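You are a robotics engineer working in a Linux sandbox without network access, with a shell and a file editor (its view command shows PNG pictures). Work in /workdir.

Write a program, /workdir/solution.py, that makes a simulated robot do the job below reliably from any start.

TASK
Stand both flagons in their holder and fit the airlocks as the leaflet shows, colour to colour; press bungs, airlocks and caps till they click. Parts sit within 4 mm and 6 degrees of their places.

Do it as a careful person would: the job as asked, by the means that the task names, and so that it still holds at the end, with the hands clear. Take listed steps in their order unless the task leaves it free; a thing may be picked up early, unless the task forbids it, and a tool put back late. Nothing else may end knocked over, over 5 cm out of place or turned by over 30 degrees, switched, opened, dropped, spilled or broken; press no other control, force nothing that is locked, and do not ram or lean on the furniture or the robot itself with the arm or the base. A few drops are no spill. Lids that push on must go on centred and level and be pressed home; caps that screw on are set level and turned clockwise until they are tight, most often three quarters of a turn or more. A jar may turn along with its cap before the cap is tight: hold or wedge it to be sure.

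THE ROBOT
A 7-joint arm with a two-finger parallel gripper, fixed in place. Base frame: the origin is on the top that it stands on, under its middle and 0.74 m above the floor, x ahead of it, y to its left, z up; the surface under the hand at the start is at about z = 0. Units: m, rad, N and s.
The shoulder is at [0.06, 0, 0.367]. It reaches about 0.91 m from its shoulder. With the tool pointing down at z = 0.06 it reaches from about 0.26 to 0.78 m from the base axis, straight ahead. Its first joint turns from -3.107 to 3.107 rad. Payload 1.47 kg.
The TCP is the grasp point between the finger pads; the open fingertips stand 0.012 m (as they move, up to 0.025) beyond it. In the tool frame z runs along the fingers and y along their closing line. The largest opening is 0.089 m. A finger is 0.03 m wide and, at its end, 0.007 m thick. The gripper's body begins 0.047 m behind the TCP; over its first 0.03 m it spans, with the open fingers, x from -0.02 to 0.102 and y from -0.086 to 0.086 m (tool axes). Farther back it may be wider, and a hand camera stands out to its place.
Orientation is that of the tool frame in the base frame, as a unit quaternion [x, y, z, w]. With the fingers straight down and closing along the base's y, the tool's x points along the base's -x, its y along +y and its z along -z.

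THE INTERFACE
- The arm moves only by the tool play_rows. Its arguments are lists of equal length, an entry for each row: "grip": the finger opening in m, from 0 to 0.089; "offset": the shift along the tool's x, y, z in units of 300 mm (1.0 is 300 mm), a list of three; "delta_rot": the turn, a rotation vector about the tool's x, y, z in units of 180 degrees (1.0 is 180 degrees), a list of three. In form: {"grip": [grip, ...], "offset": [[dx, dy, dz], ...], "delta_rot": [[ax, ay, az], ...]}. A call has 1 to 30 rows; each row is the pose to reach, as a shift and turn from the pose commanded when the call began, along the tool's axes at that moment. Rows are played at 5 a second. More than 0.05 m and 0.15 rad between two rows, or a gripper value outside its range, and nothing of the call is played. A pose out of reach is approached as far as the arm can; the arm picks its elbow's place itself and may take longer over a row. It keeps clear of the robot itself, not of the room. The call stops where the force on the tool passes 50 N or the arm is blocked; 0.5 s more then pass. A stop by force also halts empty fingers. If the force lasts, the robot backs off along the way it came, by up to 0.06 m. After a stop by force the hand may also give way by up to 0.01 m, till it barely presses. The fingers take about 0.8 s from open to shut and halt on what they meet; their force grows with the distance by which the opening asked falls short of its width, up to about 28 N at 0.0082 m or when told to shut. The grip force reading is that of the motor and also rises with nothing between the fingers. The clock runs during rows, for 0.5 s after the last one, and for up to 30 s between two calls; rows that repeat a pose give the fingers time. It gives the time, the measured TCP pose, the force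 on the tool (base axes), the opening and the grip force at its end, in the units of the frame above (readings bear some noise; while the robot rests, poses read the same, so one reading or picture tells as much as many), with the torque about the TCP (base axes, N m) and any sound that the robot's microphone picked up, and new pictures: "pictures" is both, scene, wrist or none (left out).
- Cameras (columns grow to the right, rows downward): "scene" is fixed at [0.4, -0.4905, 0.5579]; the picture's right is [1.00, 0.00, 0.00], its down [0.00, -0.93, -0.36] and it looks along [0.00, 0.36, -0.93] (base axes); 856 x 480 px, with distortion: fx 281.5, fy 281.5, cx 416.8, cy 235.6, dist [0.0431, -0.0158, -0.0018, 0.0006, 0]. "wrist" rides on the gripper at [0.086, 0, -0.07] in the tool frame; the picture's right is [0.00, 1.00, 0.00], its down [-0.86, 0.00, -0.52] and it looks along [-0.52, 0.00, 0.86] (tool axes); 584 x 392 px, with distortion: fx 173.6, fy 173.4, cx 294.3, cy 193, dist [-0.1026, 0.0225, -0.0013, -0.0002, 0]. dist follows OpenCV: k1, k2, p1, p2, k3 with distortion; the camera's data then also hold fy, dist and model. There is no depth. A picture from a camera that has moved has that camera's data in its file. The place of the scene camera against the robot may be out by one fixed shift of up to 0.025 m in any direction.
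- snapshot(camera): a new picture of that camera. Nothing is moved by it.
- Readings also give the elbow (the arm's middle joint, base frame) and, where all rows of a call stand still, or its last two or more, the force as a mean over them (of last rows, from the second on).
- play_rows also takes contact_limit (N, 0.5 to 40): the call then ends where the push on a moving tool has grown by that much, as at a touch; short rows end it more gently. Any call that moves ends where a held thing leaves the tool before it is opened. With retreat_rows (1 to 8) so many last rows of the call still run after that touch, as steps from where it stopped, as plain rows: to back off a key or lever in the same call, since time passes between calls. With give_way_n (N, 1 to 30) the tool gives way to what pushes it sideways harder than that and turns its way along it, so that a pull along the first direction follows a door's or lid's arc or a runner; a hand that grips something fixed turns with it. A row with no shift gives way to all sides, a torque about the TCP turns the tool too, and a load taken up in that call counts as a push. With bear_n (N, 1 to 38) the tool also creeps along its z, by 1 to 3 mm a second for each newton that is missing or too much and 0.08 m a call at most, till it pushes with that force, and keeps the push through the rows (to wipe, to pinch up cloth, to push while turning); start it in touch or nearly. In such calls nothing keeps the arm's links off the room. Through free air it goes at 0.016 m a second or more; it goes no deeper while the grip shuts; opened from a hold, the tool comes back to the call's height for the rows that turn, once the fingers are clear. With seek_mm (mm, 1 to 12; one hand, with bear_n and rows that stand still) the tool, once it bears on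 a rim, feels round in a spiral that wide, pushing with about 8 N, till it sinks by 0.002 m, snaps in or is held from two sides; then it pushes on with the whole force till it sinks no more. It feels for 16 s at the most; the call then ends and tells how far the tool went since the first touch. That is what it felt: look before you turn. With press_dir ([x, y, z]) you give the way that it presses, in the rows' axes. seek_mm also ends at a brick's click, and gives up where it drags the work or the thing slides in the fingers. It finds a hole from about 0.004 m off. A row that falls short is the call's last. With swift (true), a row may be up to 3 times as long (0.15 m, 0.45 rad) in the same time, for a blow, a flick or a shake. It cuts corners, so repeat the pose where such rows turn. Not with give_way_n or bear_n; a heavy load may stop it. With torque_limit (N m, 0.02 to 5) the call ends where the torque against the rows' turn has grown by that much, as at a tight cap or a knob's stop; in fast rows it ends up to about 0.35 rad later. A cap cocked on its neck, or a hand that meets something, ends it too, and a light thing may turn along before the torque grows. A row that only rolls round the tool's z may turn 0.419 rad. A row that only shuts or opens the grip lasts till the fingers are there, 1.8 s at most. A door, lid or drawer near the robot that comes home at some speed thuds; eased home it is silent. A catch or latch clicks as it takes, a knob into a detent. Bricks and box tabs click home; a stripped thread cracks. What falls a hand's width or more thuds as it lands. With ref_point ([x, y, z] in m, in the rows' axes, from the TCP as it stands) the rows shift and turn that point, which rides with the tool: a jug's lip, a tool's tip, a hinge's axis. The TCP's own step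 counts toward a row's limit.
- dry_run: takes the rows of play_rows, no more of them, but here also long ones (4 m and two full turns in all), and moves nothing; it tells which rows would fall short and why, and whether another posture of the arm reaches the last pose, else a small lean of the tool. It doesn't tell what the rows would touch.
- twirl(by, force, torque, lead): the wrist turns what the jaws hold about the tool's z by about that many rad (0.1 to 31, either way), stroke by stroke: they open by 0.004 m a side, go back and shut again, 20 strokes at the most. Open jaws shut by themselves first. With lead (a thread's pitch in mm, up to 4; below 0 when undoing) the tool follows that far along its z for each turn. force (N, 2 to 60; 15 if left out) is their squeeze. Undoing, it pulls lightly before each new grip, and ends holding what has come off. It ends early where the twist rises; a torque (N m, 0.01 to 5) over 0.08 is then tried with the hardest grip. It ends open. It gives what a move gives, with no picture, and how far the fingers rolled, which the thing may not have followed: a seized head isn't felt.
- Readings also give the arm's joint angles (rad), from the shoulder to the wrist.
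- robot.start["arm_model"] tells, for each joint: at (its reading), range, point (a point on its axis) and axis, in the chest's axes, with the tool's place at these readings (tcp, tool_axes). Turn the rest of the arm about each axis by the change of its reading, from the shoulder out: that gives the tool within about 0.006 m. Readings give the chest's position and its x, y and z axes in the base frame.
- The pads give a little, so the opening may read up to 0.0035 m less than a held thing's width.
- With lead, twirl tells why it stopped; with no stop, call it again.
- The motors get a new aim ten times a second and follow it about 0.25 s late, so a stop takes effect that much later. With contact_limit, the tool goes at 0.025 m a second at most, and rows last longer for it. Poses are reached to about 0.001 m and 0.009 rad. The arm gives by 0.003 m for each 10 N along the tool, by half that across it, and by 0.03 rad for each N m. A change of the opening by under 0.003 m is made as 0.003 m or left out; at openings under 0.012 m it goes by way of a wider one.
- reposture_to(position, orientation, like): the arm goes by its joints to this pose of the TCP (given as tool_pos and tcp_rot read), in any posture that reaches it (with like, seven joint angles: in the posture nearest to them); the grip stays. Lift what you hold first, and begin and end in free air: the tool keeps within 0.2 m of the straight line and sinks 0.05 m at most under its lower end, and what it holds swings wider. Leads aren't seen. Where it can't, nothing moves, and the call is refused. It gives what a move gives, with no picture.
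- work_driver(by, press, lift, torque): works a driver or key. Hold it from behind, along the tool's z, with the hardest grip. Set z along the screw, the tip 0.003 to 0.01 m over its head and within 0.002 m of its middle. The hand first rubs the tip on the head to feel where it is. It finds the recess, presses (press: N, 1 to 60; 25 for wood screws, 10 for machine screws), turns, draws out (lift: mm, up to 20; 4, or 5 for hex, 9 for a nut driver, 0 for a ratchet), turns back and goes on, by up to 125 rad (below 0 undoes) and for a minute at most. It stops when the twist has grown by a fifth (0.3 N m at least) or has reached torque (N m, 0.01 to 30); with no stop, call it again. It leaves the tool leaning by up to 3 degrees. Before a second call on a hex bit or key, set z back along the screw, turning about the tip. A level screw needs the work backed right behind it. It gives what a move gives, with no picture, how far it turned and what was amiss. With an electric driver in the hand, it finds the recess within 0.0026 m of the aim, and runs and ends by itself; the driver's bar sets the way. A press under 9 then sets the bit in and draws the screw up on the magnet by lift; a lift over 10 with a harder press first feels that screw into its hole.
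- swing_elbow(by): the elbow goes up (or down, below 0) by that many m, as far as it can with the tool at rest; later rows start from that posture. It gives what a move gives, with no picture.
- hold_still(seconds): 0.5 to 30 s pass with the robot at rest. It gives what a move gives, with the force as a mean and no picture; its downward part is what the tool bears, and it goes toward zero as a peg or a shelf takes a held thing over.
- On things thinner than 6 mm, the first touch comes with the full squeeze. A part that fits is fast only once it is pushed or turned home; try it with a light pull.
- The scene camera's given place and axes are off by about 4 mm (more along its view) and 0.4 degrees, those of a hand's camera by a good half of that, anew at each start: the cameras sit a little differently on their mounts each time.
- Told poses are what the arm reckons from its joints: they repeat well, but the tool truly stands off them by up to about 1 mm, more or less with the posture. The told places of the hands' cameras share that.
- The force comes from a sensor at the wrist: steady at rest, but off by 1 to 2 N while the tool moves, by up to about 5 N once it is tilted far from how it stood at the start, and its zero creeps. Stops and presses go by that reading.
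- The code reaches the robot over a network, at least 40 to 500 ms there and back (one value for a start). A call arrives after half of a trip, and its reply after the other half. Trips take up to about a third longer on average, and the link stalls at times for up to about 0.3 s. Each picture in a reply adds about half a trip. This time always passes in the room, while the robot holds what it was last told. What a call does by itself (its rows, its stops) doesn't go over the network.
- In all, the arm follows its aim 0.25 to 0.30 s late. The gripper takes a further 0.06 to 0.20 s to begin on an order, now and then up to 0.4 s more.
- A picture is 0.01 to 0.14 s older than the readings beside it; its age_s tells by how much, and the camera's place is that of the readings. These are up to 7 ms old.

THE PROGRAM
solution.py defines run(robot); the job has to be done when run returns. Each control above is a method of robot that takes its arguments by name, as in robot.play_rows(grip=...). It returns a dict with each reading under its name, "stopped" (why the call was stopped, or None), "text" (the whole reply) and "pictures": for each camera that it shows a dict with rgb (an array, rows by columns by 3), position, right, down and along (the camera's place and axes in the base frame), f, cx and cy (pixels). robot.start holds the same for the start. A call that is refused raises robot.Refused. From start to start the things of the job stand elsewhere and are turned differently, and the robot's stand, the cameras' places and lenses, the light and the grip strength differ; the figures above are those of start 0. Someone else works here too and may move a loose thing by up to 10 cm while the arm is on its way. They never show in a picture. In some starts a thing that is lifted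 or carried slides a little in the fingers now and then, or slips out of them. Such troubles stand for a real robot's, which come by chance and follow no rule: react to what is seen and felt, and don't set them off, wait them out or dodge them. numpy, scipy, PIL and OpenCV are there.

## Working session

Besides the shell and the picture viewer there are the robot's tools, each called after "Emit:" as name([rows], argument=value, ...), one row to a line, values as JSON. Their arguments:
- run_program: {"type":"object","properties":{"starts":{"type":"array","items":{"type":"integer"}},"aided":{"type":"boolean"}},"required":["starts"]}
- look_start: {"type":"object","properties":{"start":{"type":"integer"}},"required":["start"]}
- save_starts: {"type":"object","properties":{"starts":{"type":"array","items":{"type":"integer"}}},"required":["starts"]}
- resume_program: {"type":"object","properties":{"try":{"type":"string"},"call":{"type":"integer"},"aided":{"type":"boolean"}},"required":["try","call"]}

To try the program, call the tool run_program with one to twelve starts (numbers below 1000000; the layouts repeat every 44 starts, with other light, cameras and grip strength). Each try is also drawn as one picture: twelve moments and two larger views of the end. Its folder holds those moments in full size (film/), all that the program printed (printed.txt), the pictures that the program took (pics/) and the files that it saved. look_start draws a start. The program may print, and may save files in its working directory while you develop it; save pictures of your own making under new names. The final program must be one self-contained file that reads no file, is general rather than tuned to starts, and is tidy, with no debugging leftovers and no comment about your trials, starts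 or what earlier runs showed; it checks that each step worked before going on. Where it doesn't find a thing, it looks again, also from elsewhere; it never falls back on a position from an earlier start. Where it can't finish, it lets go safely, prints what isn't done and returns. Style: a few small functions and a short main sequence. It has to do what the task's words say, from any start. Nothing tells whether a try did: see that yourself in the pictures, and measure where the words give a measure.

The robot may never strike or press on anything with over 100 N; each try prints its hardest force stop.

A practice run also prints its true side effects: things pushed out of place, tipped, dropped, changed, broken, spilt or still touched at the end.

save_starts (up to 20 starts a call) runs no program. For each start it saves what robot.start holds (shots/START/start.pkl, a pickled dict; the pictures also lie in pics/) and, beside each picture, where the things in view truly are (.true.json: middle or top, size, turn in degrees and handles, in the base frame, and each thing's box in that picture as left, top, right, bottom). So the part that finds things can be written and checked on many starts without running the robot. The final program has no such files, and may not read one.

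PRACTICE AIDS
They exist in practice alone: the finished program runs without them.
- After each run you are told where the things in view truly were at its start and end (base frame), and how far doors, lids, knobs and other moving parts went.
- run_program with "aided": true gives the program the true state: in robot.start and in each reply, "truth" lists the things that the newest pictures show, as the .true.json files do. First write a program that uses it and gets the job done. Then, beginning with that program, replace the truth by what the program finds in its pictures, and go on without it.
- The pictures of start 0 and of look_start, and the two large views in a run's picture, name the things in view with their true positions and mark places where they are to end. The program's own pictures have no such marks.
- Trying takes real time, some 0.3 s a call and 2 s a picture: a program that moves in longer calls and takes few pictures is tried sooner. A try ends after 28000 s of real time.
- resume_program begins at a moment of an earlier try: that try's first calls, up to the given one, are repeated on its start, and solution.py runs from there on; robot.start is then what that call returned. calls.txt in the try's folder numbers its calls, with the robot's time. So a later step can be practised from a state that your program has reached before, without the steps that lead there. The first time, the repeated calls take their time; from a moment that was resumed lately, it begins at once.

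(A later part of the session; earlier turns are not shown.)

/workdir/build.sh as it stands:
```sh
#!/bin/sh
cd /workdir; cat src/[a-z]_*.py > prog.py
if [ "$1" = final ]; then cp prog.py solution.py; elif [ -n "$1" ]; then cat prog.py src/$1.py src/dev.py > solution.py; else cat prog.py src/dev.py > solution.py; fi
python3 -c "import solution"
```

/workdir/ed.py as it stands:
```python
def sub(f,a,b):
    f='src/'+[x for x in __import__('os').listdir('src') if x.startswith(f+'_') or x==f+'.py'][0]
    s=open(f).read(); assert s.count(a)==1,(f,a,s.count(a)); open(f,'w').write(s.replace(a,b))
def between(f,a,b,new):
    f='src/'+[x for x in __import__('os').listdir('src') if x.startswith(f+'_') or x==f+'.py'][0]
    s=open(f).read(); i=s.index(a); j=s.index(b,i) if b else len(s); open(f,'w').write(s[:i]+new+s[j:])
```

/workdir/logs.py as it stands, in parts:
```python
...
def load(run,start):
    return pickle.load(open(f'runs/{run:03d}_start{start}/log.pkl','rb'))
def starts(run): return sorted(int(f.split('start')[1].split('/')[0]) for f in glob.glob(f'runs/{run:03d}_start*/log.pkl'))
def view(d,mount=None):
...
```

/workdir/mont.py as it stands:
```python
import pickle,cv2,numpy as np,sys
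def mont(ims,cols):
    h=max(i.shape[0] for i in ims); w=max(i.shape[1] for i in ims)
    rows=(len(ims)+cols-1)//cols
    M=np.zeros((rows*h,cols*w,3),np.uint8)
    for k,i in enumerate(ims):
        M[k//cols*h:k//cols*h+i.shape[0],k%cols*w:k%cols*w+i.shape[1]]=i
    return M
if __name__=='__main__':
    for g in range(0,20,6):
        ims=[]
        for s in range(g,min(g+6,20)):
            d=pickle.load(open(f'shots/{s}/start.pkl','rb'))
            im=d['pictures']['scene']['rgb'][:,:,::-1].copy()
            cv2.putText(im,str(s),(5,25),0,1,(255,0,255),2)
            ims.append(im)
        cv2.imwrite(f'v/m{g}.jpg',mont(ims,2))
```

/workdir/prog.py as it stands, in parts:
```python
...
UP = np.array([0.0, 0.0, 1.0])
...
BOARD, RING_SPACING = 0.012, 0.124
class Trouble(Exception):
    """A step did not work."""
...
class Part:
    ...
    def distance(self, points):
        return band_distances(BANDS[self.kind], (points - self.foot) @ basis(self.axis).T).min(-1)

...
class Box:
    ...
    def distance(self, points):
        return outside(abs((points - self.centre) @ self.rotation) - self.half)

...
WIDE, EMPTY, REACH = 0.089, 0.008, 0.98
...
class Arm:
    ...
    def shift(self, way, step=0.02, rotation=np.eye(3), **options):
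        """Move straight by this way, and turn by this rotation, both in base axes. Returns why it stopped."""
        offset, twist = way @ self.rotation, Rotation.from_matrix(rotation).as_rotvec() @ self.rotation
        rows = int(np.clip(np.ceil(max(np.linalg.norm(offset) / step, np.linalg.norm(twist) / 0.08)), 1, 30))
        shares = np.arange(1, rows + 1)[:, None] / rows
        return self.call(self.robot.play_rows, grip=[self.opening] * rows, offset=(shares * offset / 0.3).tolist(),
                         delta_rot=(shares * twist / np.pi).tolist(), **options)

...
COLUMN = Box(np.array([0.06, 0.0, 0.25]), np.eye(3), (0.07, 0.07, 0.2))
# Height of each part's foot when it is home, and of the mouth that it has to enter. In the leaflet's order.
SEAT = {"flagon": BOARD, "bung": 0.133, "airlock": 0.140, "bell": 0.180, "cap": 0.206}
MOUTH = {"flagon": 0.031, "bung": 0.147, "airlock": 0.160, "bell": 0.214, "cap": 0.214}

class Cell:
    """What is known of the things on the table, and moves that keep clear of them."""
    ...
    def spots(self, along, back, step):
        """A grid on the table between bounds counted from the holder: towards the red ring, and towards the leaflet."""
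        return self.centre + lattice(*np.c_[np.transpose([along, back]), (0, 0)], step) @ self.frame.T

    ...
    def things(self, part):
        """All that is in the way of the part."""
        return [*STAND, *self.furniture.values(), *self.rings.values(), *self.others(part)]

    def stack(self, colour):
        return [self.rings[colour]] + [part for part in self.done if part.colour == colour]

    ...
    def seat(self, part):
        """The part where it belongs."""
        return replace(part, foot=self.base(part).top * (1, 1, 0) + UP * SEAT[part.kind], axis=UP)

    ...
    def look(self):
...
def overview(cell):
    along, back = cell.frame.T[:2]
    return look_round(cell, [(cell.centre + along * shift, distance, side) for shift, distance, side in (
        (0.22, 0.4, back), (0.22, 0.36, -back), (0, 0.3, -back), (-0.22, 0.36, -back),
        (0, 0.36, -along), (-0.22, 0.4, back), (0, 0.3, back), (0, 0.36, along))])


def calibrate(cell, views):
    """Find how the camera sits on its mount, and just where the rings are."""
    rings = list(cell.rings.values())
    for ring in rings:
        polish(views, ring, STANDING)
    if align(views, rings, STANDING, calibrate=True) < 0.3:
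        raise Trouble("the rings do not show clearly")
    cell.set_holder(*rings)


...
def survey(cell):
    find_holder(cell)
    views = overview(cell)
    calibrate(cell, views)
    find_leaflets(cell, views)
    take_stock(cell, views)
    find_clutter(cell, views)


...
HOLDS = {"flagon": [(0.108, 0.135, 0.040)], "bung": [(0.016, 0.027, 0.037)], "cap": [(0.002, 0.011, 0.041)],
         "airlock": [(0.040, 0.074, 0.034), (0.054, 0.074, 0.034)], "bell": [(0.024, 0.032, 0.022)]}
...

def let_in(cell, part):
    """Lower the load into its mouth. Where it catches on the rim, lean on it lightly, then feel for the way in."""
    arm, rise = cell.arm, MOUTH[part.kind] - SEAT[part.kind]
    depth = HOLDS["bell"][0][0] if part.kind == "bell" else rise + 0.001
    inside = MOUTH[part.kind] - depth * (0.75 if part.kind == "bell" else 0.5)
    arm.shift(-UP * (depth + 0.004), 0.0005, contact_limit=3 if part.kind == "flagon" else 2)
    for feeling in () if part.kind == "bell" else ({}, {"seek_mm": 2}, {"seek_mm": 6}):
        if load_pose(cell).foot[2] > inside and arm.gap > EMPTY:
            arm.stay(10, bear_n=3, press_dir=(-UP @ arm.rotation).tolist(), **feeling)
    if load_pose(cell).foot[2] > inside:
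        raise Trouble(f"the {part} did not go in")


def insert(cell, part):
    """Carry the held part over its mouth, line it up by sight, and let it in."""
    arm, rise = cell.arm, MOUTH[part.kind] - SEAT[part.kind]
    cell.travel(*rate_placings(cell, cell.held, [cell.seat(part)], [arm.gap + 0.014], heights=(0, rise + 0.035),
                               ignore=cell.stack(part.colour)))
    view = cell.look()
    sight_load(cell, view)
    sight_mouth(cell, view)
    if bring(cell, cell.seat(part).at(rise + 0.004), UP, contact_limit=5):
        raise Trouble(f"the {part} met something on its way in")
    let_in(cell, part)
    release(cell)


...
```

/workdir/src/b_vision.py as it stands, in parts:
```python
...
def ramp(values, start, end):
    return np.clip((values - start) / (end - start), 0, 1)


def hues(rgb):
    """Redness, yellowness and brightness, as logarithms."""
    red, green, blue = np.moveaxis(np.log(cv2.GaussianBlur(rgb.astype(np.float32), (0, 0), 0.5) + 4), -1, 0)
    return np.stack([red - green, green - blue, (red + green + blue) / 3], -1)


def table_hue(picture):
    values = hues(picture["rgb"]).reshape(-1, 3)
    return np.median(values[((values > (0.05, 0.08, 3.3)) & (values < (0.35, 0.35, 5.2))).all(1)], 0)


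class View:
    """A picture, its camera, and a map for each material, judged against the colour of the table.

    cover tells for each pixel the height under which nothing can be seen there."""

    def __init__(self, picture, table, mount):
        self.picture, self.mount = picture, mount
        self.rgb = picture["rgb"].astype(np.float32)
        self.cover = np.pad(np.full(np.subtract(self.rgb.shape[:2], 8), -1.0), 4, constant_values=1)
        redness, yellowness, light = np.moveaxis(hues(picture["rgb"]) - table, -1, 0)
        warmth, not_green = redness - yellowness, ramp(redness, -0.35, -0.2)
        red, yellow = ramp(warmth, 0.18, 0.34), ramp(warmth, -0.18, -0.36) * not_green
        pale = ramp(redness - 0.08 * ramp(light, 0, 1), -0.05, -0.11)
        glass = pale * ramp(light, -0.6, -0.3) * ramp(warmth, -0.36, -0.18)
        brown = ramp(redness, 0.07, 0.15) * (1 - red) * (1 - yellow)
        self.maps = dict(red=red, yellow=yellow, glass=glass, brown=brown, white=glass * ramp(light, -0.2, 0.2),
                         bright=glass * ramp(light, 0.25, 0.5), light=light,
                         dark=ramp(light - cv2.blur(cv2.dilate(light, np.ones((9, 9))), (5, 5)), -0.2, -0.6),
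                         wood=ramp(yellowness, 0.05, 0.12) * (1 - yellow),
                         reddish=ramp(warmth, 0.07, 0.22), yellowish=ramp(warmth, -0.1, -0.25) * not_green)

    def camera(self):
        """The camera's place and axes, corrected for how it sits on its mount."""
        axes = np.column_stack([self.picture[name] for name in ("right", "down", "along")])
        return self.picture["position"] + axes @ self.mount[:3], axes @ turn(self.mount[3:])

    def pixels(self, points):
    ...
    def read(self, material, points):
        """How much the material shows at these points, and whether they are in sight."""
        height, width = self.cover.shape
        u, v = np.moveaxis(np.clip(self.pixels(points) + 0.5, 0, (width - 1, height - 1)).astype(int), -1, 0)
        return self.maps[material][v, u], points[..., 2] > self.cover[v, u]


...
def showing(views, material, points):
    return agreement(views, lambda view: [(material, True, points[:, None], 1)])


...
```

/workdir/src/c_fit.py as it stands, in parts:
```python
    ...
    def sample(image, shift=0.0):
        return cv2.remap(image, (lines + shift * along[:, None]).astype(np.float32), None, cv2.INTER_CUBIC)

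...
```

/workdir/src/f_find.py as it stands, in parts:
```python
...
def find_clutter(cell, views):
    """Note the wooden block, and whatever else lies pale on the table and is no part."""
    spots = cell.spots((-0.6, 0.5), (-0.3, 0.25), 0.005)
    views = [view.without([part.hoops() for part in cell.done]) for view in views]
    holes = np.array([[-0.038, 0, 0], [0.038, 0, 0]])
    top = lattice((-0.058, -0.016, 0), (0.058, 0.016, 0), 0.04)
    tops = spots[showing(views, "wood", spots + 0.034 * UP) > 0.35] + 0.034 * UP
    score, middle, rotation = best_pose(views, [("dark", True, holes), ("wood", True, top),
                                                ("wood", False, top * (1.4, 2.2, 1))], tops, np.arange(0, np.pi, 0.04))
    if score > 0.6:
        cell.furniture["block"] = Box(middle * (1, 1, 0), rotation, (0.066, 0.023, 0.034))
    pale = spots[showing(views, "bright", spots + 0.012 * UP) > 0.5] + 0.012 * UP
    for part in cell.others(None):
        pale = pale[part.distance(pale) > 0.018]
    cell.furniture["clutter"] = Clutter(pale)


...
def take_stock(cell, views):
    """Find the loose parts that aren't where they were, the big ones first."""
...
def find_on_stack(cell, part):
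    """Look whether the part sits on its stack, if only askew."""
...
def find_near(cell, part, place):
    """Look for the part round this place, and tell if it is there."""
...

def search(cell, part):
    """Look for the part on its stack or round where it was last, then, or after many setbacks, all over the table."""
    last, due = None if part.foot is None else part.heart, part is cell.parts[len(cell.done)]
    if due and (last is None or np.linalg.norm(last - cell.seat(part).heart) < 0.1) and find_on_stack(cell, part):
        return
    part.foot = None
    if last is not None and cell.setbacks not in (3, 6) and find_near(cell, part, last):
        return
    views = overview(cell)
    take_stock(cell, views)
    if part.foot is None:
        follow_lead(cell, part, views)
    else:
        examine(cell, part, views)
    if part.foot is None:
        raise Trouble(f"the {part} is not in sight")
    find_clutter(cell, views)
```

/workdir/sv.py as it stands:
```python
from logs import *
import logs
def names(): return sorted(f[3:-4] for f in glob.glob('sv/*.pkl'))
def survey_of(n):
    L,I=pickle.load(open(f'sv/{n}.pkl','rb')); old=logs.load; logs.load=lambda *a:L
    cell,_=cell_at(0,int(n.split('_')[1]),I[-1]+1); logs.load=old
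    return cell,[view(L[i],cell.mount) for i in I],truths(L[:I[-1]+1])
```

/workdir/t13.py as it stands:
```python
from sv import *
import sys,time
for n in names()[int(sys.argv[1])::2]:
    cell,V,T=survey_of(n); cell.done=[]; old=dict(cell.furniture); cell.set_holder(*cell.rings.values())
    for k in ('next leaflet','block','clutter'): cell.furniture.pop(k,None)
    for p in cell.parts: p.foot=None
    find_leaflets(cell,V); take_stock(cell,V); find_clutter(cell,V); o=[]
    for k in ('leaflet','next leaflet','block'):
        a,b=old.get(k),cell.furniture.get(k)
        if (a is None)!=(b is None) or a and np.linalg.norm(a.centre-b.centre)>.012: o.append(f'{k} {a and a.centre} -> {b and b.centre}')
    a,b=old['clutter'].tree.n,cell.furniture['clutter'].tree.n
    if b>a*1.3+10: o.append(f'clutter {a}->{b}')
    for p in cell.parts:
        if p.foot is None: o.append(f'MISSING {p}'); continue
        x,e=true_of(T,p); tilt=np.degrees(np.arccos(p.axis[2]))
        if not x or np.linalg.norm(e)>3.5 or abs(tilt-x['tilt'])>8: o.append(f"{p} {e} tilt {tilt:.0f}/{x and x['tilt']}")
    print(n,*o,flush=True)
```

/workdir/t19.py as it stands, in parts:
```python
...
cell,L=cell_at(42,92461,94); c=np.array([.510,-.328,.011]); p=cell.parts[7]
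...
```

```bash
cd /workdir; cat > t25.py <<'E'
from sv import *
import logs
logs.BLOCK=False; D=[]
for n in names():
    cell,V,T=survey_of(n); pts=cell.spots((-.3,.3),(-.15,.18),.01); A=[]
    for v in V:
        h=hues(v.picture['rgb']); u,w=np.moveaxis(np.clip(v.pixels(pts)+.5,0,(583,391)).astype(int),-1,0); A.append(h[w,u][v.read('white',pts)[1]])
    m=np.median(np.vstack(A),0); d=m-cell.table; D.append(d); sp=np.ptp([np.median(a,0) for a in A],axis=0)
    if abs(d[0])>.025 or abs(d[1])>.035 or abs(d[2])>.25: print(n,'ref',cell.table,'diff',d,'spread',sp)
print(np.percentile(D,[5,25,50,75,95],axis=0))
E
timeout 550 python3 t25.py 2>&1 | grep -v Warn
```

```text
27_15 ref [0.175 0.186 4.568] diff [ 0.025  0.03  -0.216] spread [0.005 0.007 0.185]
27_22 ref [0.182 0.131 4.621] diff [-0.029  0.024 -0.086] spread [0.006 0.007 0.271]
27_27 ref [0.195 0.188 4.72 ] diff [ 0.013  0.022 -0.37 ] spread [0.016 0.016 0.445]
27_42 ref [0.149 0.164 4.835] diff [ 0.001  0.006 -0.32 ] spread [0.011 0.013 0.211]
28_15 ref [0.175 0.186 4.568] diff [ 0.025  0.031 -0.215] spread [0.005 0.008 0.182]
28_21 ref [0.215 0.147 4.856] diff [ 0.009  0.011 -0.291] spread [0.013 0.011 0.36 ]
28_28 ref [0.19  0.209 4.749] diff [ 0.01   0.023 -0.266] spread [0.011 0.014 0.373]
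28_42 ref [0.149 0.164 4.835] diff [ 0.001  0.006 -0.289] spread [0.01  0.012 0.24 ]
30_14 ref [0.19  0.226 4.69 ] diff [ 0.01   0.025 -0.253] spread [0.008 0.009 0.225]
30_21 ref [0.215 0.147 4.856] diff [ 0.009  0.012 -0.293] spread [0.013 0.011 0.35 ]
31_77 ref [0.201 0.139 4.717] diff [-0.031  0.023 -0.176] spread [0.01  0.008 0.363]
37_130 ref [0.209 0.138 4.637] diff [-0.074  0.021 -0.068] spread [0.01  0.014 0.243]
37_88 ref [0.142 0.115 4.903] diff [ 0.003  0.009 -0.385] spread [0.006 0.005 0.3  ]
40_277823 ref [0.183 0.231 4.73 ] diff [ 0.015  0.02  -0.259] spread [0.007 0.008 0.186]
40_3298 ref [0.168 0.114 4.66 ] diff [-0.04   0.011 -0.03 ] spread [0.01  0.013 0.32 ]
40_580228 ref [0.114 0.136 4.788] diff [-0.     0.012 -0.292] spread [0.01  0.009 0.417]
40_92461 ref [0.137 0.176 4.653] diff [ 0.076  0.072 -0.302] spread [0.007 0.009 0.255]
40_946323 ref [0.18  0.175 4.596] diff [ 0.034  0.039 -0.264] spread [0.007 0.007 0.141]
[[-0.024  0.005 -0.299]
 [ 0.001  0.01  -0.223]
 [ 0.006  0.016 -0.137]
 [ 0.01   0.023 -0.046]
 [ 0.023  0.03   0.082]]
```

```bash
cd /workdir && cat > e4.py <<'E'
from ed import *
between('b','def table_hue(','    def camera(','''def table_hue(picture):
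    """A first guess at the table's colour."""
    values = hues(picture["rgb"]).reshape(-1, 3)
    return np.median(values[((values > (0.05, 0.08, 3.3)) & (values < (0.35, 0.35, 5.2))).all(1)], 0)


def material_maps(rgb, table):
    """How much each pixel looks like each material, judged against the colour of the table."""
    hue = hues(rgb)
    redness, yellowness, light = np.moveaxis(hue - table, -1, 0)
    warmth, not_green = redness - yellowness, ramp(redness, -0.35, -0.2)
    red, yellow = ramp(warmth, 0.19, 0.35), ramp(warmth, -0.17, -0.35) * not_green
    pale = ramp(redness - 0.08 * ramp(light, 0.15, 1.15), -0.055, -0.115)
    glass = pale * ramp(light, -0.45, -0.15) * ramp(warmth, -0.35, -0.17)
    return dict(hue=hue, light=light, red=red, yellow=yellow, glass=glass,
                white=glass * ramp(light, -0.05, 0.35), bright=glass * ramp(light, 0.4, 0.65),
                dark=ramp(light - cv2.blur(cv2.dilate(light, np.ones((9, 9))), (5, 5)), -0.2, -0.6),
                brown=ramp(redness, 0.065, 0.145) * (1 - red) * (1 - yellow),
                wood=ramp(yellowness, 0.035, 0.105) * (1 - yellow),
                reddish=ramp(warmth, 0.08, 0.23), yellowish=ramp(warmth, -0.09, -0.24) * not_green)


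class View:
    """A picture and its camera. cover tells for each pixel the height under which nothing can be seen there."""

    def __init__(self, picture, table, mount):
        self.picture, self.mount = picture, mount
        self.rgb, self.maps = picture["rgb"].astype(np.float32), material_maps(picture["rgb"], table)
        self.cover = np.pad(np.full(np.subtract(self.rgb.shape[:2], 8), -1.0), 4, constant_values=1)

''')
sub('f','''def calibrate(cell, views):''','''def balance(cell, views):
    """Take the table's colour from the stretch round the holder, and judge the pictures by that."""
    readings = [view.read("hue", cell.spots((-0.3, 0.3), (-0.15, 0.18), 0.01)) for view in views]
    cell.table = np.median(np.vstack([values[seen] for values, seen in readings]), 0)
    for view in views:
        view.maps = material_maps(view.rgb, cell.table)


def calibrate(cell, views):''')
sub('f','''    views = overview(cell)
    calibrate(cell, views)
''','''    views = overview(cell)
    balance(cell, views)
    calibrate(cell, views)
''')
E
python3 e4.py; ./build.sh; python3 - <<'E'
s=open('/workdir/logs.py').read()
s=s.replace('''    return pickle.load(open(f'runs/{run:03d}_start{start}/log.pkl','rb'))
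''','''    return rebalance(pickle.load(open(f'runs/{run:03d}_start{start}/log.pkl','rb')),run<43)
def rebalance(L,do=True):
    I=[i for i,d in enumerate(L) if d['tag'][-1]=='overview'][:8]
    if do and I:
        d=L[I[0]]; c=Cell.__new__(Cell); c.centre,c.frame=d['centre'],d['frame']; balance(c,[view(L[i]) for i in I])
        for d in L: d['table']=c.table
    return L
''')
open('/workdir/logs.py','w').write(s)
s=open('/workdir/sv.py').read()
s=s.replace("return cell,[view(L[i],cell.mount) for i in I],truths","V=[view(L[i],cell.mount) for i in I]; balance(cell,V)\n    return cell,V,truths")
open('/workdir/sv.py','w').write(s)
E
timeout 550 python3 t19.py
```

```text
block [ 0.461 -0.366  0.   ] clutter n 644
[0.825, -0.38, 0.011] -0.0029361657430094826
[0.335, -0.24, 0.011] 0.23719878712528597
[0.587, -0.24, 0.011] 0.23248075067223348
[0.831, -0.24, 0.011] -0.0035337263581900562
[ 0.51  -0.328  0.011] 0.15391810844716053
91 True True true (np.float64(1.77), array([-3.124,  0.364,  8.369]), array([ 0.014, -0.995, -0.1  ])) false (np.float64(0.92), array([ 0.337, -0.484,  0.016]))
94 True True true (np.float64(2.39), array([0.728, 0.776, 1.045]), array([0.033, 0.999, 0.023])) false (np.float64(1.05), array([ 0.832, -0.375,  0.015]))
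116 True True true (np.float64(1.84), array([ 0.499, -0.592,  0.462]), array([-0.03 , -0.999, -0.033])) false (np.float64(0.89), array([ 0.673, -0.499,  0.016]))
148 False True true (np.float64(1.92), array([ 0.54 , -0.3  ,  0.597]), array([-0.027, -0.999, -0.043])) false (np.float64(1.04), array([ 0.587, -0.239,  0.016]))
161 False True true (np.float64(1.62), array([0.537, 0.394, 0.936]), array([ 0.016,  0.999, -0.046])) false (np.float64(0.94), array([ 0.587, -0.239,  0.014]))
148 False True true (np.float64(1.31), array([ 0.547, -0.958,  0.468]), array([-0.024, -1.   , -0.004])) false (np.float64(0.78), array([ 0.587, -0.239,  0.016]))
[ 0.461 -0.366  0.   ] [-1.     0.022  0.   ] 780
[ 0.461 -0.366  0.   ] [1. 0. 0.] 772
[ 0.461 -0.366  0.   ] [1. 0. 0.] 771
```

```bash
cd /workdir && cat > e5.py <<'E'
from ed import *
sub('f','''    tops = spots[showing(views, "wood", spots + 0.034 * UP) > 0.35] + 0.034 * UP
''','''    tops = spots[cell.furniture["board"].distance(spots) > 0.01] + 0.034 * UP
    tops = tops[showing(views, "wood", tops) > 0.35]
''')
sub('e','''# Height of each part's foot when it is home, and of the mouth that it has to enter. In the leaflet's order.
SEAT = {"flagon": BOARD, "bung": 0.133, "airlock": 0.140, "bell": 0.180, "cap": 0.206}
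''','''# Height of each part's foot when it is home, safely inside, and at the mouth that it enters. In the leaflet's order.
SEAT = {"flagon": BOARD, "bung": 0.133, "airlock": 0.140, "bell": 0.180, "cap": 0.206}
INSIDE = {"flagon": 0.021, "bung": 0.1395, "airlock": 0.1495, "bell": 0.196, "cap": 0.2105}
''')
between('g','def let_in(','    for feeling in','''def let_in(cell, part):
    """Lower the load into its mouth. Where it catches on the rim, lean on it lightly, then feel for the way in."""
    arm, inside = cell.arm, INSIDE[part.kind]
    depth = HOLDS["bell"][0][0] if part.kind == "bell" else MOUTH[part.kind] - SEAT[part.kind] + 0.001
    arm.shift(-UP * (depth + 0.004), 0.0005, contact_limit=3 if part.kind == "flagon" else 2)
''')
sub('g','''                               ignore=cell.stack(part.colour)))
    view = cell.look()
''','''                               ignore=cell.stack(part.colour)))
    view = cell.look()
    if arm.gap < EMPTY:
        raise Trouble(f"the {part} slipped out of the fingers")
''')
between('f','def search(','    views = overview(cell)\n    take_stock(cell, views)\n    if part.foot','''def search(cell, part):
    """Look for the part on its stack or round where it was last, and else all over the table.

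    The whole table is also looked over after many setbacks, and where a flagon fell and may have scattered things."""
    last, due = None if part.foot is None else part.heart, part is cell.parts[len(cell.done)]
    if due and (last is None or np.linalg.norm(last - cell.seat(part).heart) < 0.1) and find_on_stack(cell, part):
        return
    part.foot = None
    found = last is not None and cell.setbacks not in (3, 6) and find_near(cell, part, last)
    if found and not (part.kind == "flagon" and part.lies):
        return
''')
E
python3 e5.py; ./build.sh; sed -n '/^def search/,$p' src/f_find.py; awk 'length>120' src/[a-z]_*.py; (timeout 3000 python3 t13.py 0 > v/r0.txt 2>&1 &) ; timeout 3000 python3 t13.py 1 > v/r1.txt 2>&1; sleep 45; cat v/r0.txt v/r1.txt | awk 'NF>1' | cut -c1-220; cat v/r0.txt v/r1.txt | wc -l
```

```text
def search(cell, part):
    """Look for the part on its stack or round where it was last, and else all over the table.

    The whole table is also looked over after many setbacks, and where a flagon fell and may have scattered things."""
    last, due = None if part.foot is None else part.heart, part is cell.parts[len(cell.done)]
    if due and (last is None or np.linalg.norm(last - cell.seat(part).heart) < 0.1) and find_on_stack(cell, part):
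        return
    part.foot = None
    found = last is not None and cell.setbacks not in (3, 6) and find_near(cell, part, last)
    if found and not (part.kind == "flagon" and part.lies):
        return
    views = overview(cell)
    take_stock(cell, views)
    if part.foot is None:
        follow_lead(cell, part, views)
    else:
        examine(cell, part, views)
    if part.foot is None:
        raise Trouble(f"the {part} is not in sight")
    find_clutter(cell, views)
Still running in the background as job /tmp/bash_jobs.1000/c0230cc73a41 (pid 11580).
```

```bash
cd /workdir; pgrep -fa t13.py; cat v/r0.txt v/r1.txt | awk 'NF>1' | cut -c1-220; cat v/r0.txt v/r1.txt | wc -l; awk 'length>120' src/[a-z]_*.py
```

```text
40_3298 leaflet [ 0.111 -0.434  0.068] -> [ 0.573 -0.877  0.068] next leaflet [ 0.577 -0.881  0.068] -> [ 0.111 -0.434  0.068]
40_92461 leaflet [ 0.461 -0.52   0.068] -> [ 0.476 -0.572  0.068] next leaflet None -> [ 1.136 -0.567  0.068] clutter 169->754
67
```

```bash
cd /workdir; ./build.sh; python3 -c "
import random; print(random.sample(range(1000,1000000),8))"
```

```text
[162320, 312524, 276425, 130088, 6797, 263117, 402873, 223478]
```

Emit:
run_program(starts=[92461,130,3298,946323,162320,312524,276425,130088,6797,263117,402873,223478], aided=true)

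```text
start 92461: the program ran to its end; ended at 777 s after 376 calls; force stops 0; side effects: none; picture: runs/043_start92461/film.png
truly, at the start (base frame, m): flower brew flagon middle [0.246, -0.266, 0.068], turned -154.0 degrees; airlock bell middle [0.639, -0.271, 0.016], turned 75.0 degrees; root brew flagon middle [0.729, -0.37, 0.068], turned 36.0 degrees; airlock bell middle [0.392, -0.049, 0.016], turned -137.0 degrees; yellow bung middle [0.461, -0.429, 0.014], turned -18.0 degrees; yellow airlock middle [0.37, -0.087, 0.017], turned -72.0 degrees; yellow airlock cap middle [0.657, -0.151, 0.006], turned 71.0 degrees; red bung middle [0.145, -0.23, 0.014], turned 66.0 degrees; red airlock middle [0.732, -0.137, 0.017], turned -75.0 degrees; red airlock cap middle [0.327, -0.422, 0.006], turned -161.0 degrees; airlock block middle [0.46, -0.367, 0.017], turned -180.0 degrees
truly, at the end (base frame, m): flower brew flagon middle [0.523, -0.241, 0.08], turned -83.0 degrees; airlock bell middle [0.523, -0.241, 0.196], turned 45.0 degrees; root brew flagon middle [0.398, -0.242, 0.08], turned -38.0 degrees; yellow bung middle [0.523, -0.241, 0.147], turned -2.0 degrees; yellow airlock middle [0.523, -0.241, 0.177], turned -43.0 degrees; yellow airlock cap middle [0.523, -0.241, 0.212], turned 34.0 degrees; red bung middle [0.398, -0.242, 0.147], turned 146.0 degrees; red airlock middle [0.398, -0.242, 0.177], turned -156.0 degrees; red airlock cap middle [0.398, -0.242, 0.212], turned -137.0 degrees; airlock block middle [0.46, -0.367, 0.017], turned -180.0 degrees; airlock leaflet middle [0.472, -0.582, 0.133], turned 180.0 degrees
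Setback: the yellow airlock is not where it was.
Setback: the red airlock is not where it was.
Both flagons stand in the holder with their airlocks fitted.

start 130: the program ran to its end; ended at 713 s after 339 calls; force stops 0; side effects: none; picture: runs/043_start130/film.png
truly, at the start (base frame, m): flower brew flagon middle [0.378, -0.043, 0.068], turned -41.0 degrees; airlock bell middle [0.468, -0.143, 0.016], turned 129.0 degrees; root brew flagon middle [0.346, -0.423, 0.068], turned 155.0 degrees; airlock bell middle [0.202, -0.02, 0.016], turned 105.0 degrees; yellow bung middle [0.585, -0.282, 0.014], turned -161.0 degrees; yellow airlock middle [0.471, -0.251, 0.017], turned 125.0 degrees; yellow airlock cap middle [0.403, -0.332, 0.006], turned 55.0 degrees; red bung middle [0.309, 0.062, 0.014], turned 35.0 degrees; red airlock middle [0.372, -0.222, 0.033], turned 93.0 degrees; red airlock cap middle [0.162, -0.279, 0.006], turned 41.0 degrees; airlock leaflet middle [0.109, -0.438, 0.133], turned 135.0 degrees; airlock block middle [0.242, -0.267, 0.017], turned 135.0 degrees
truly, at the end (base frame, m): flower brew flagon middle [0.375, -0.223, 0.08], turned -86.0 degrees; root brew flagon middle [0.287, -0.136, 0.08], turned -78.0 degrees; airlock bell middle [0.289, -0.135, 0.196], turned 129.0 degrees; yellow bung middle [0.375, -0.223, 0.147], turned 155.0 degrees; yellow airlock middle [0.375, -0.223, 0.177], turned 74.0 degrees; yellow airlock cap middle [0.375, -0.223, 0.212], turned 94.0 degrees; red bung middle [0.287, -0.136, 0.147], turned -12.0 degrees; red airlock middle [0.287, -0.136, 0.177], turned -118.0 degrees; red airlock cap middle [0.287, -0.136, 0.212], turned -16.0 degrees; airlock block middle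 [0.242, -0.267, 0.017], turned 135.0 degrees; airlock leaflet middle [0.109, -0.438, 0.133], turned 135.0 degrees
Both flagons stand in the holder with their airlocks fitted.

start 3298: the program ran to its end; ended at 633 s after 338 calls; force stops 0; side effects: none; picture: runs/043_start3298/film.png
truly, at the start (base frame, m): flower brew flagon middle [0.378, -0.043, 0.068], turned -41.0 degrees; airlock bell middle [0.468, -0.143, 0.016], turned 129.0 degrees; root brew flagon middle [0.346, -0.423, 0.068], turned 155.0 degrees; airlock bell middle [0.202, -0.02, 0.016], turned 105.0 degrees; yellow bung middle [0.585, -0.282, 0.014], turned -161.0 degrees; yellow airlock middle [0.471, -0.251, 0.017], turned 125.0 degrees; yellow airlock cap middle [0.403, -0.332, 0.006], turned 55.0 degrees; red bung middle [0.309, 0.062, 0.014], turned 35.0 degrees; red airlock middle [0.372, -0.222, 0.033], turned 93.0 degrees; red airlock cap middle [0.162, -0.279, 0.006], turned 41.0 degrees; airlock leaflet middle [0.109, -0.438, 0.133], turned 135.0 degrees; airlock block middle [0.242, -0.267, 0.017], turned 135.0 degrees
truly, at the end (base frame, m): flower brew flagon middle [0.374, -0.223, 0.08], turned -63.0 degrees; airlock bell middle [0.375, -0.224, 0.196], turned 76.0 degrees; root brew flagon middle [0.287, -0.135, 0.08], turned 136.0 degrees; airlock bell middle [0.287, -0.134, 0.196], turned 131.0 degrees; yellow bung middle [0.374, -0.223, 0.147], turned 150.0 degrees; yellow airlock middle [0.374, -0.223, 0.177], turned 77.0 degrees; yellow airlock cap middle [0.374, -0.223, 0.212], turned 92.0 degrees; red bung middle [0.287, -0.135, 0.147], turned 17.0 degrees; red airlock middle [0.287, -0.135, 0.177], turned -114.0 degrees; red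 airlock cap middle [0.287, -0.135, 0.212], turned -19.0 degrees; airlock block middle [0.242, -0.267, 0.017], turned 135.0 degrees; airlock leaflet middle [0.109, -0.438, 0.133], turned 135.0 degrees
Both flagons stand in the holder with their airlocks fitted.

start 946323: the program ran to its end; ended at 732 s after 384 calls; force stops 0; side effects: none; picture: runs/043_start946323/film.png
truly, at the start (base frame, m): flower brew flagon middle [0.294, 0.258, 0.068], turned -103.0 degrees; airlock bell middle [0.38, 0.561, 0.016], turned -148.0 degrees; root brew flagon middle [0.107, 0.534, 0.068], turned 177.0 degrees; airlock bell middle [0.381, 0.304, 0.016], turned 41.0 degrees; yellow bung middle [0.126, 0.631, 0.014], turned 135.0 degrees; yellow airlock middle [0.268, 0.409, 0.049], turned 142.0 degrees; yellow airlock cap middle [0.323, 0.718, 0.006], turned 71.0 degrees; red bung middle [0.101, 0.307, 0.014], turned 18.0 degrees; red airlock middle [0.256, 0.655, 0.017], turned 42.0 degrees; red airlock cap middle [0.187, 0.231, 0.006], turned -116.0 degrees
truly, at the end (base frame, m): flower brew flagon middle [0.242, 0.522, 0.08], turned -110.0 degrees; root brew flagon middle [0.242, 0.398, 0.08], turned 146.0 degrees; yellow bung middle [0.242, 0.522, 0.147], turned 114.0 degrees; yellow airlock middle [0.242, 0.522, 0.177], turned 124.0 degrees; yellow airlock cap middle [0.242, 0.522, 0.212], turned 115.0 degrees; red bung middle [0.242, 0.398, 0.147], turned 27.0 degrees; red airlock middle [0.242, 0.398, 0.177], turned 51.0 degrees; red airlock cap middle [0.242, 0.398, 0.212], turned -130.0 degrees; airlock block middle [0.367, 0.46, 0.017], turned -90.0 degrees; airlock leaflet middle [0.546, 0.34, 0.133], turned -83.0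 degrees
Setback: the red flagon is not where it was.
Both flagons stand in the holder with their airlocks fitted.

start 162320: the program ran to its end; ended at 672 s after 345 calls; force stops 0; side effects: none; picture: runs/043_start162320/film.png
truly, at the start (base frame, m): flower brew flagon middle [0.245, -0.2, 0.068], turned 127.0 degrees; airlock bell middle [0.278, -0.67, 0.016], turned -180.0 degrees; root brew flagon middle [0.049, -0.68, 0.068], turned 42.0 degrees; airlock bell middle [0.007, -0.442, 0.016], turned -48.0 degrees; yellow bung middle [0.371, -0.564, 0.014], turned -90.0 degrees; yellow airlock middle [0.378, -0.522, 0.017], turned -41.0 degrees; yellow airlock cap middle [0.17, -0.721, 0.006], turned -27.0 degrees; red bung middle [0.363, -0.258, 0.014], turned -125.0 degrees; red airlock middle [0.131, -0.587, 0.017], turned 169.0 degrees; red airlock cap middle [0.028, -0.585, 0.006], turned 21.0 degrees; airlock block middle [0.083, -0.46, 0.017], turned 90.0 degrees; airlock leaflet middle [-0.131, -0.418, 0.133], turned 91.0 degrees
truly, at the end (base frame, m): flower brew flagon middle [0.209, -0.522, 0.08], turned 36.0 degrees; airlock bell middle [0.208, -0.521, 0.196], turned 135.0 degrees; root brew flagon middle [0.207, -0.397, 0.08], turned 34.0 degrees; airlock bell middle [0.206, -0.394, 0.196], turned -47.0 degrees; yellow bung middle [0.209, -0.522, 0.147], turned -116.0 degrees; yellow airlock middle [0.209, -0.522, 0.177], turned -100.0 degrees; yellow airlock cap middle [0.209, -0.522, 0.212], turned 10.0 degrees; red bung middle [0.207, -0.397, 0.147], turned -164.0 degrees; red airlock middle [0.207, -0.397, 0.177], turned -147.0 degrees; red airlock cap middle [0.207, -0.397, 0.212], turned 67.0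 degrees; airlock block middle [0.083, -0.46, 0.017], turned 90.0 degrees; airlock leaflet middle [-0.131, -0.418, 0.133], turned 91.0 degrees
Both flagons stand in the holder with their airlocks fitted.

start 312524: the program ran to its end; ended at 714 s after 365 calls; force stops 0; side effects: none; picture: runs/043_start312524/film.png
truly, at the start (base frame, m): flower brew flagon middle [0.476, -0.115, 0.068], turned 146.0 degrees; airlock bell middle [0.648, -0.141, 0.016], turned 18.0 degrees; root brew flagon middle [0.63, -0.403, 0.068], turned -58.0 degrees; airlock bell middle [0.201, -0.174, 0.016], turned -153.0 degrees; yellow bung middle [0.646, -0.2, 0.014], turned -121.0 degrees; yellow airlock middle [0.345, -0.108, 0.017], turned 98.0 degrees; yellow airlock cap middle [0.721, -0.162, 0.006], turned 93.0 degrees; red bung middle [0.283, -0.181, 0.014], turned 165.0 degrees; red airlock middle [0.23, -0.448, 0.017], turned -108.0 degrees; red airlock cap middle [0.257, -0.279, 0.006], turned 76.0 degrees; airlock leaflet middle [0.359, -0.576, 0.133], turned -178.0 degrees; airlock block middle [0.46, -0.367, 0.017], turned -180.0 degrees
truly, at the end (base frame, m): flower brew flagon middle [0.522, -0.241, 0.08], turned 146.0 degrees; root brew flagon middle [0.398, -0.243, 0.08], turned -51.0 degrees; yellow bung middle [0.522, -0.241, 0.147], turned -151.0 degrees; yellow airlock middle [0.522, -0.241, 0.177], turned -6.0 degrees; yellow airlock cap middle [0.522, -0.241, 0.212], turned 116.0 degrees; red bung middle [0.398, -0.243, 0.147], turned -172.0 degrees; red airlock middle [0.398, -0.243, 0.177], turned -133.0 degrees; red airlock cap middle [0.398, -0.243, 0.212], turned 61.0 degrees; airlock block middle [0.46,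 -0.367, 0.017], turned -180.0 degrees; airlock leaflet middle [0.359, -0.576, 0.133], turned -178.0 degrees
Setback: the yellow airlock is not where it was.
Both flagons stand in the holder with their airlocks fitted.

start 276425: the program ran to its end; ended at 634 s after 347 calls; force stops 0; side effects: none; picture: runs/043_start276425/film.png
truly, at the start (base frame, m): flower brew flagon middle [0.246, -0.266, 0.068], turned -154.0 degrees; airlock bell middle [0.639, -0.271, 0.016], turned 75.0 degrees; root brew flagon middle [0.729, -0.37, 0.068], turned 36.0 degrees; airlock bell middle [0.392, -0.049, 0.016], turned -137.0 degrees; yellow bung middle [0.461, -0.429, 0.014], turned -18.0 degrees; yellow airlock middle [0.37, -0.087, 0.017], turned -72.0 degrees; yellow airlock cap middle [0.657, -0.151, 0.006], turned 71.0 degrees; red bung middle [0.145, -0.23, 0.014], turned 66.0 degrees; red airlock middle [0.732, -0.137, 0.017], turned -75.0 degrees; red airlock cap middle [0.327, -0.422, 0.006], turned -161.0 degrees
truly, at the end (base frame, m): flower brew flagon middle [0.523, -0.241, 0.08], turned -94.0 degrees; airlock bell middle [0.519, -0.24, 0.196], turned 73.0 degrees; root brew flagon middle [0.398, -0.242, 0.08], turned -39.0 degrees; yellow bung middle [0.523, -0.241, 0.147], turned -3.0 degrees; yellow airlock middle [0.523, -0.241, 0.177], turned -36.0 degrees; yellow airlock cap middle [0.523, -0.241, 0.212], turned 34.0 degrees; red bung middle [0.398, -0.242, 0.147], turned 142.0 degrees; red airlock middle [0.398, -0.242, 0.177], turned -135.0 degrees; red airlock cap middle [0.398, -0.242, 0.212], turned -138.0 degrees; airlock block middle [0.46, -0.367, 0.017], turned -180.0 degrees; airlock leaflet middle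 [0.472, -0.582, 0.133], turned 180.0 degrees
Both flagons stand in the holder with their airlocks fitted.

start 130088: the program ran to its end; ended at 892 s after 405 calls; force stops 0; side effects: none; picture: runs/043_start130088/film.png
truly, at the start (base frame, m): flower brew flagon middle [0.132, -0.262, 0.068], turned 56.0 degrees; airlock bell middle [0.283, -0.716, 0.016], turned 154.0 degrees; root brew flagon middle [0.1, -0.681, 0.068], turned -162.0 degrees; airlock bell middle [0.299, -0.466, 0.016], turned 73.0 degrees; yellow bung middle [0.218, -0.681, 0.014], turned 59.0 degrees; yellow airlock middle [0.3, -0.354, 0.017], turned 28.0 degrees; yellow airlock cap middle [0.393, -0.478, 0.006], turned -133.0 degrees; red bung middle [0.354, -0.266, 0.014], turned 69.0 degrees; red airlock middle [0.116, -0.432, 0.017], turned 107.0 degrees; red airlock cap middle [0.28, -0.313, 0.006], turned -6.0 degrees
truly, at the end (base frame, m): flower brew flagon middle [0.207, -0.523, 0.08], turned -12.0 degrees; root brew flagon middle [0.209, -0.397, 0.08], turned -107.0 degrees; airlock bell middle [0.207, -0.524, 0.196], turned 83.0 degrees; yellow bung middle [0.207, -0.523, 0.147], turned 105.0 degrees; yellow airlock middle [0.207, -0.523, 0.177], turned -147.0 degrees; yellow airlock cap middle [0.207, -0.523, 0.212], turned -146.0 degrees; red bung middle [0.209, -0.397, 0.147], turned 25.0 degrees; red airlock middle [0.209, -0.397, 0.177], turned 135.0 degrees; red airlock cap middle [0.209, -0.397, 0.212], turned -21.0 degrees; airlock block middle [0.1, -0.524, 0.017], turned 76.0 degrees; airlock leaflet middle [-0.106, -0.514, 0.133], turned 97.0 degrees
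Setback: the red flagon did not go in.
Both flagons stand in the holder with their airlocks fitted.

start 6797: the program ran to its end; ended at 671 s after 373 calls; force stops 0; side effects: none; picture: runs/043_start6797/film.png
truly, at the start (base frame, m): flower brew flagon middle [0.34, -0.165, 0.068], turned -72.0 degrees; airlock bell middle [-0.028, -0.601, 0.016], turned 79.0 degrees; root brew flagon middle [0.069, -0.559, 0.068], turned 16.0 degrees; airlock bell middle [0.215, -0.425, 0.016], turned 53.0 degrees; yellow bung middle [0.021, -0.655, 0.014], turned -59.0 degrees; yellow airlock middle [-0.024, -0.458, 0.017], turned -39.0 degrees; yellow airlock cap middle [0.322, -0.447, 0.006], turned 3.0 degrees; red bung middle [0.242, -0.191, 0.014], turned -131.0 degrees; red airlock middle [0.036, -0.353, 0.016], turned -180.0 degrees; red airlock cap middle [0.016, -0.209, 0.006], turned -7.0 degrees; airlock block middle [-0.007, -0.351, 0.017], turned 96.0 degrees
truly, at the end (base frame, m): flower brew flagon middle [0.107, -0.422, 0.08], turned -102.0 degrees; airlock bell middle [0.107, -0.299, 0.196], turned 136.0 degrees; root brew flagon middle [0.107, -0.299, 0.08], turned -26.0 degrees; yellow bung middle [0.107, -0.422, 0.147], turned -44.0 degrees; yellow airlock middle [0.107, -0.422, 0.177], turned -9.0 degrees; yellow airlock cap middle [0.107, -0.422, 0.212], turned 19.0 degrees; red bung middle [0.107, -0.299, 0.147], turned -151.0 degrees; red airlock middle [0.107, -0.299, 0.177], turned -123.0 degrees; red airlock cap middle [0.107, -0.299, 0.212], turned 49.0 degrees; airlock block middle [-0.007, -0.351, 0.017], turned 96.0 degrees; airlock leaflet middle [-0.203, -0.382, 0.133], turned 90.0 degrees
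Both flagons stand in the holder with their airlocks fitted.

start 263117: the program ran to its end; ended at 788 s after 378 calls; force stops 0; side effects: none; picture: runs/043_start263117/film.png
truly, at the start (base frame, m): flower brew flagon middle [0.427, 0.319, 0.068], turned 131.0 degrees; airlock bell middle [0.681, 0.248, 0.016], turned -24.0 degrees; root brew flagon middle [0.749, 0.071, 0.068], turned 179.0 degrees; airlock bell middle [0.257, 0.211, 0.016], turned -157.0 degrees; yellow bung middle [0.58, 0.229, 0.014], turned -174.0 degrees; yellow airlock middle [0.659, 0.172, 0.017], turned -111.0 degrees; yellow airlock cap middle [0.622, 0.369, 0.006], turned 176.0 degrees; red bung middle [0.55, 0.323, 0.014], turned -178.0 degrees; red airlock middle [0.398, 0.185, 0.049], turned -150.0 degrees; red airlock cap middle [0.586, 0.059, 0.006], turned -127.0 degrees; airlock block middle [0.46, 0.033, 0.017], turned -180.0 degrees
truly, at the end (base frame, m): flower brew flagon middle [0.522, 0.157, 0.08], turned 101.0 degrees; airlock bell middle [0.522, 0.157, 0.196], turned 15.0 degrees; root brew flagon middle [0.398, 0.157, 0.08], turned -76.0 degrees; airlock bell middle [0.399, 0.157, 0.196], turned -160.0 degrees; yellow bung middle [0.522, 0.157, 0.147], turned 156.0 degrees; yellow airlock middle [0.522, 0.157, 0.177], turned -62.0 degrees; yellow airlock cap middle [0.522, 0.157, 0.212], turned -154.0 degrees; red bung middle [0.398, 0.157, 0.147], turned 129.0 degrees; red airlock middle [0.398, 0.157, 0.177], turned -15.0 degrees; red airlock cap middle [0.398, 0.157, 0.212], turned -142.0 degrees; airlock block middle [0.46, 0.033, 0.017], turned -180.0 degrees; airlock leaflet middle [0.489, -0.175, 0.133], turned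 179.0 degrees
Setback: the red cap is not where it was.
Both flagons stand in the holder with their airlocks fitted.

start 402873: the program ran to its end; ended at 590 s after 325 calls; force stops 0; side effects: none; picture: runs/043_start402873/film.png
truly, at the start (base frame, m): flower brew flagon middle [0.192, -0.111, 0.068], turned 53.0 degrees; airlock bell middle [0.116, -0.732, 0.016], turned -60.0 degrees; root brew flagon middle [-0.008, -0.713, 0.068], turned 3.0 degrees; airlock bell middle [0.28, -0.531, 0.016], turned -106.0 degrees; yellow bung middle [0.091, -0.449, 0.014], turned -8.0 degrees; yellow airlock middle [0.014, -0.581, 0.017], turned 52.0 degrees; yellow airlock cap middle [0.123, -0.623, 0.006], turned -56.0 degrees; red bung middle [0.226, -0.375, 0.014], turned 82.0 degrees; red airlock middle [0.134, -0.292, 0.017], turned 114.0 degrees; red airlock cap middle [0.258, -0.283, 0.006], turned 162.0 degrees; airlock leaflet middle [-0.162, -0.509, 0.133], turned 89.0 degrees; airlock block middle [0.033, -0.46, 0.017], turned 90.0 degrees
truly, at the end (base frame, m): flower brew flagon middle [0.157, -0.523, 0.08], turned -67.0 degrees; airlock bell middle [0.159, -0.398, 0.196], turned 1.0 degrees; root brew flagon middle [0.158, -0.398, 0.08], turned -43.0 degrees; airlock bell middle [0.157, -0.523, 0.196], turned -97.0 degrees; yellow bung middle [0.157, -0.523, 0.147], turned -7.0 degrees; yellow airlock middle [0.157, -0.523, 0.177], turned 0.0 degrees; yellow airlock cap middle [0.157, -0.523, 0.212], turned -21.0 degrees; red bung middle [0.158, -0.398, 0.147], turned 71.0 degrees; red airlock middle [0.158, -0.398, 0.177], turned 45.0 degrees; red airlock cap middle [0.158, -0.398, 0.212], turned 169.0 degrees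; airlock block middle [0.033, -0.46, 0.017], turned 90.0 degrees; airlock leaflet middle [-0.162, -0.509, 0.133], turned 89.0 degrees
Both flagons stand in the holder with their airlocks fitted.

start 223478: the program ran to its end; ended at 1192 s after 476 calls; force stops 0; side effects: brew flower lock on the floor; picture: runs/043_start223478/film.png
truly, at the start (base frame, m): flower brew flagon middle [0.206, -0.244, 0.068], turned 70.0 degrees; airlock bell middle [0.193, -0.763, 0.016], turned -107.0 degrees; root brew flagon middle [0.347, -0.618, 0.068], turned 49.0 degrees; airlock bell middle [0.241, -0.129, 0.016], turned 11.0 degrees; yellow bung middle [0.311, -0.386, 0.014], turned -54.0 degrees; yellow airlock middle [0.314, -0.231, 0.017], turned 134.0 degrees; yellow airlock cap middle [0.21, -0.653, 0.006], turned -66.0 degrees; red bung middle [0.13, -0.339, 0.014], turned -118.0 degrees; red airlock middle [0.297, -0.3, 0.017], turned -100.0 degrees; red airlock cap middle [0.057, -0.305, 0.006], turned -54.0 degrees; airlock leaflet middle [-0.101, -0.471, 0.133], turned 92.0 degrees; airlock block middle [0.083, -0.46, 0.017], turned 90.0 degrees
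truly, at the end (base frame, m): flower brew flagon middle [0.207, -0.523, 0.08], turned 108.0 degrees; airlock bell middle [0.193, -0.763, 0.016], turned -107.0 degrees; root brew flagon middle [0.207, -0.398, 0.08], turned -18.0 degrees; airlock bell middle [0.241, -0.129, 0.016], turned 11.0 degrees; yellow bung middle [0.207, -0.523, 0.147], turned -91.0 degrees; yellow airlock middle [1.205, -0.201, -0.723], turned 52.0 degrees; yellow airlock cap middle [0.21, -0.653, 0.006], turned -66.0 degrees; red bung middle [0.207, -0.398, 0.147], turned -97.0 degrees; red airlock middle [0.297, -0.3, 0.017], turned -100.0 degrees; red airlock cap middle [0.057, -0.305, 0.006], turned -54.0 degrees; leaf blotter middle [0.163, -0.842, 0.016], turned 180.0 degrees; short slatted rest middle [0.163, -0.885, 0.007], turned 90.0 degrees; corrugated card middle [0.163, -0.928, 0.016], turned 180.0 degrees; airlock block middle [0.083, -0.46, 0.017], turned 90.0 degrees; airlock leaflet middle [-0.101, -0.471, 0.133], turned 92.0 degrees
Setback: the arm was stopped on its way (the held thing left the tool; the commanded pose is now the measured one).
Setback: the yellow airlock is not in sight.
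Setback: there is no room to take the yellow airlock.
Setback: the yellow airlock is not in sight.
Setback: the yellow airlock is not in sight.
Setback: the yellow airlock is not in sight.
Setback: the yellow airlock is not in sight.
Setback: the yellow airlock is not in sight.
Stopped after too many setbacks. Not done: yellow airlock, red airlock, yellow bell, red bell, yellow cap, red cap
```

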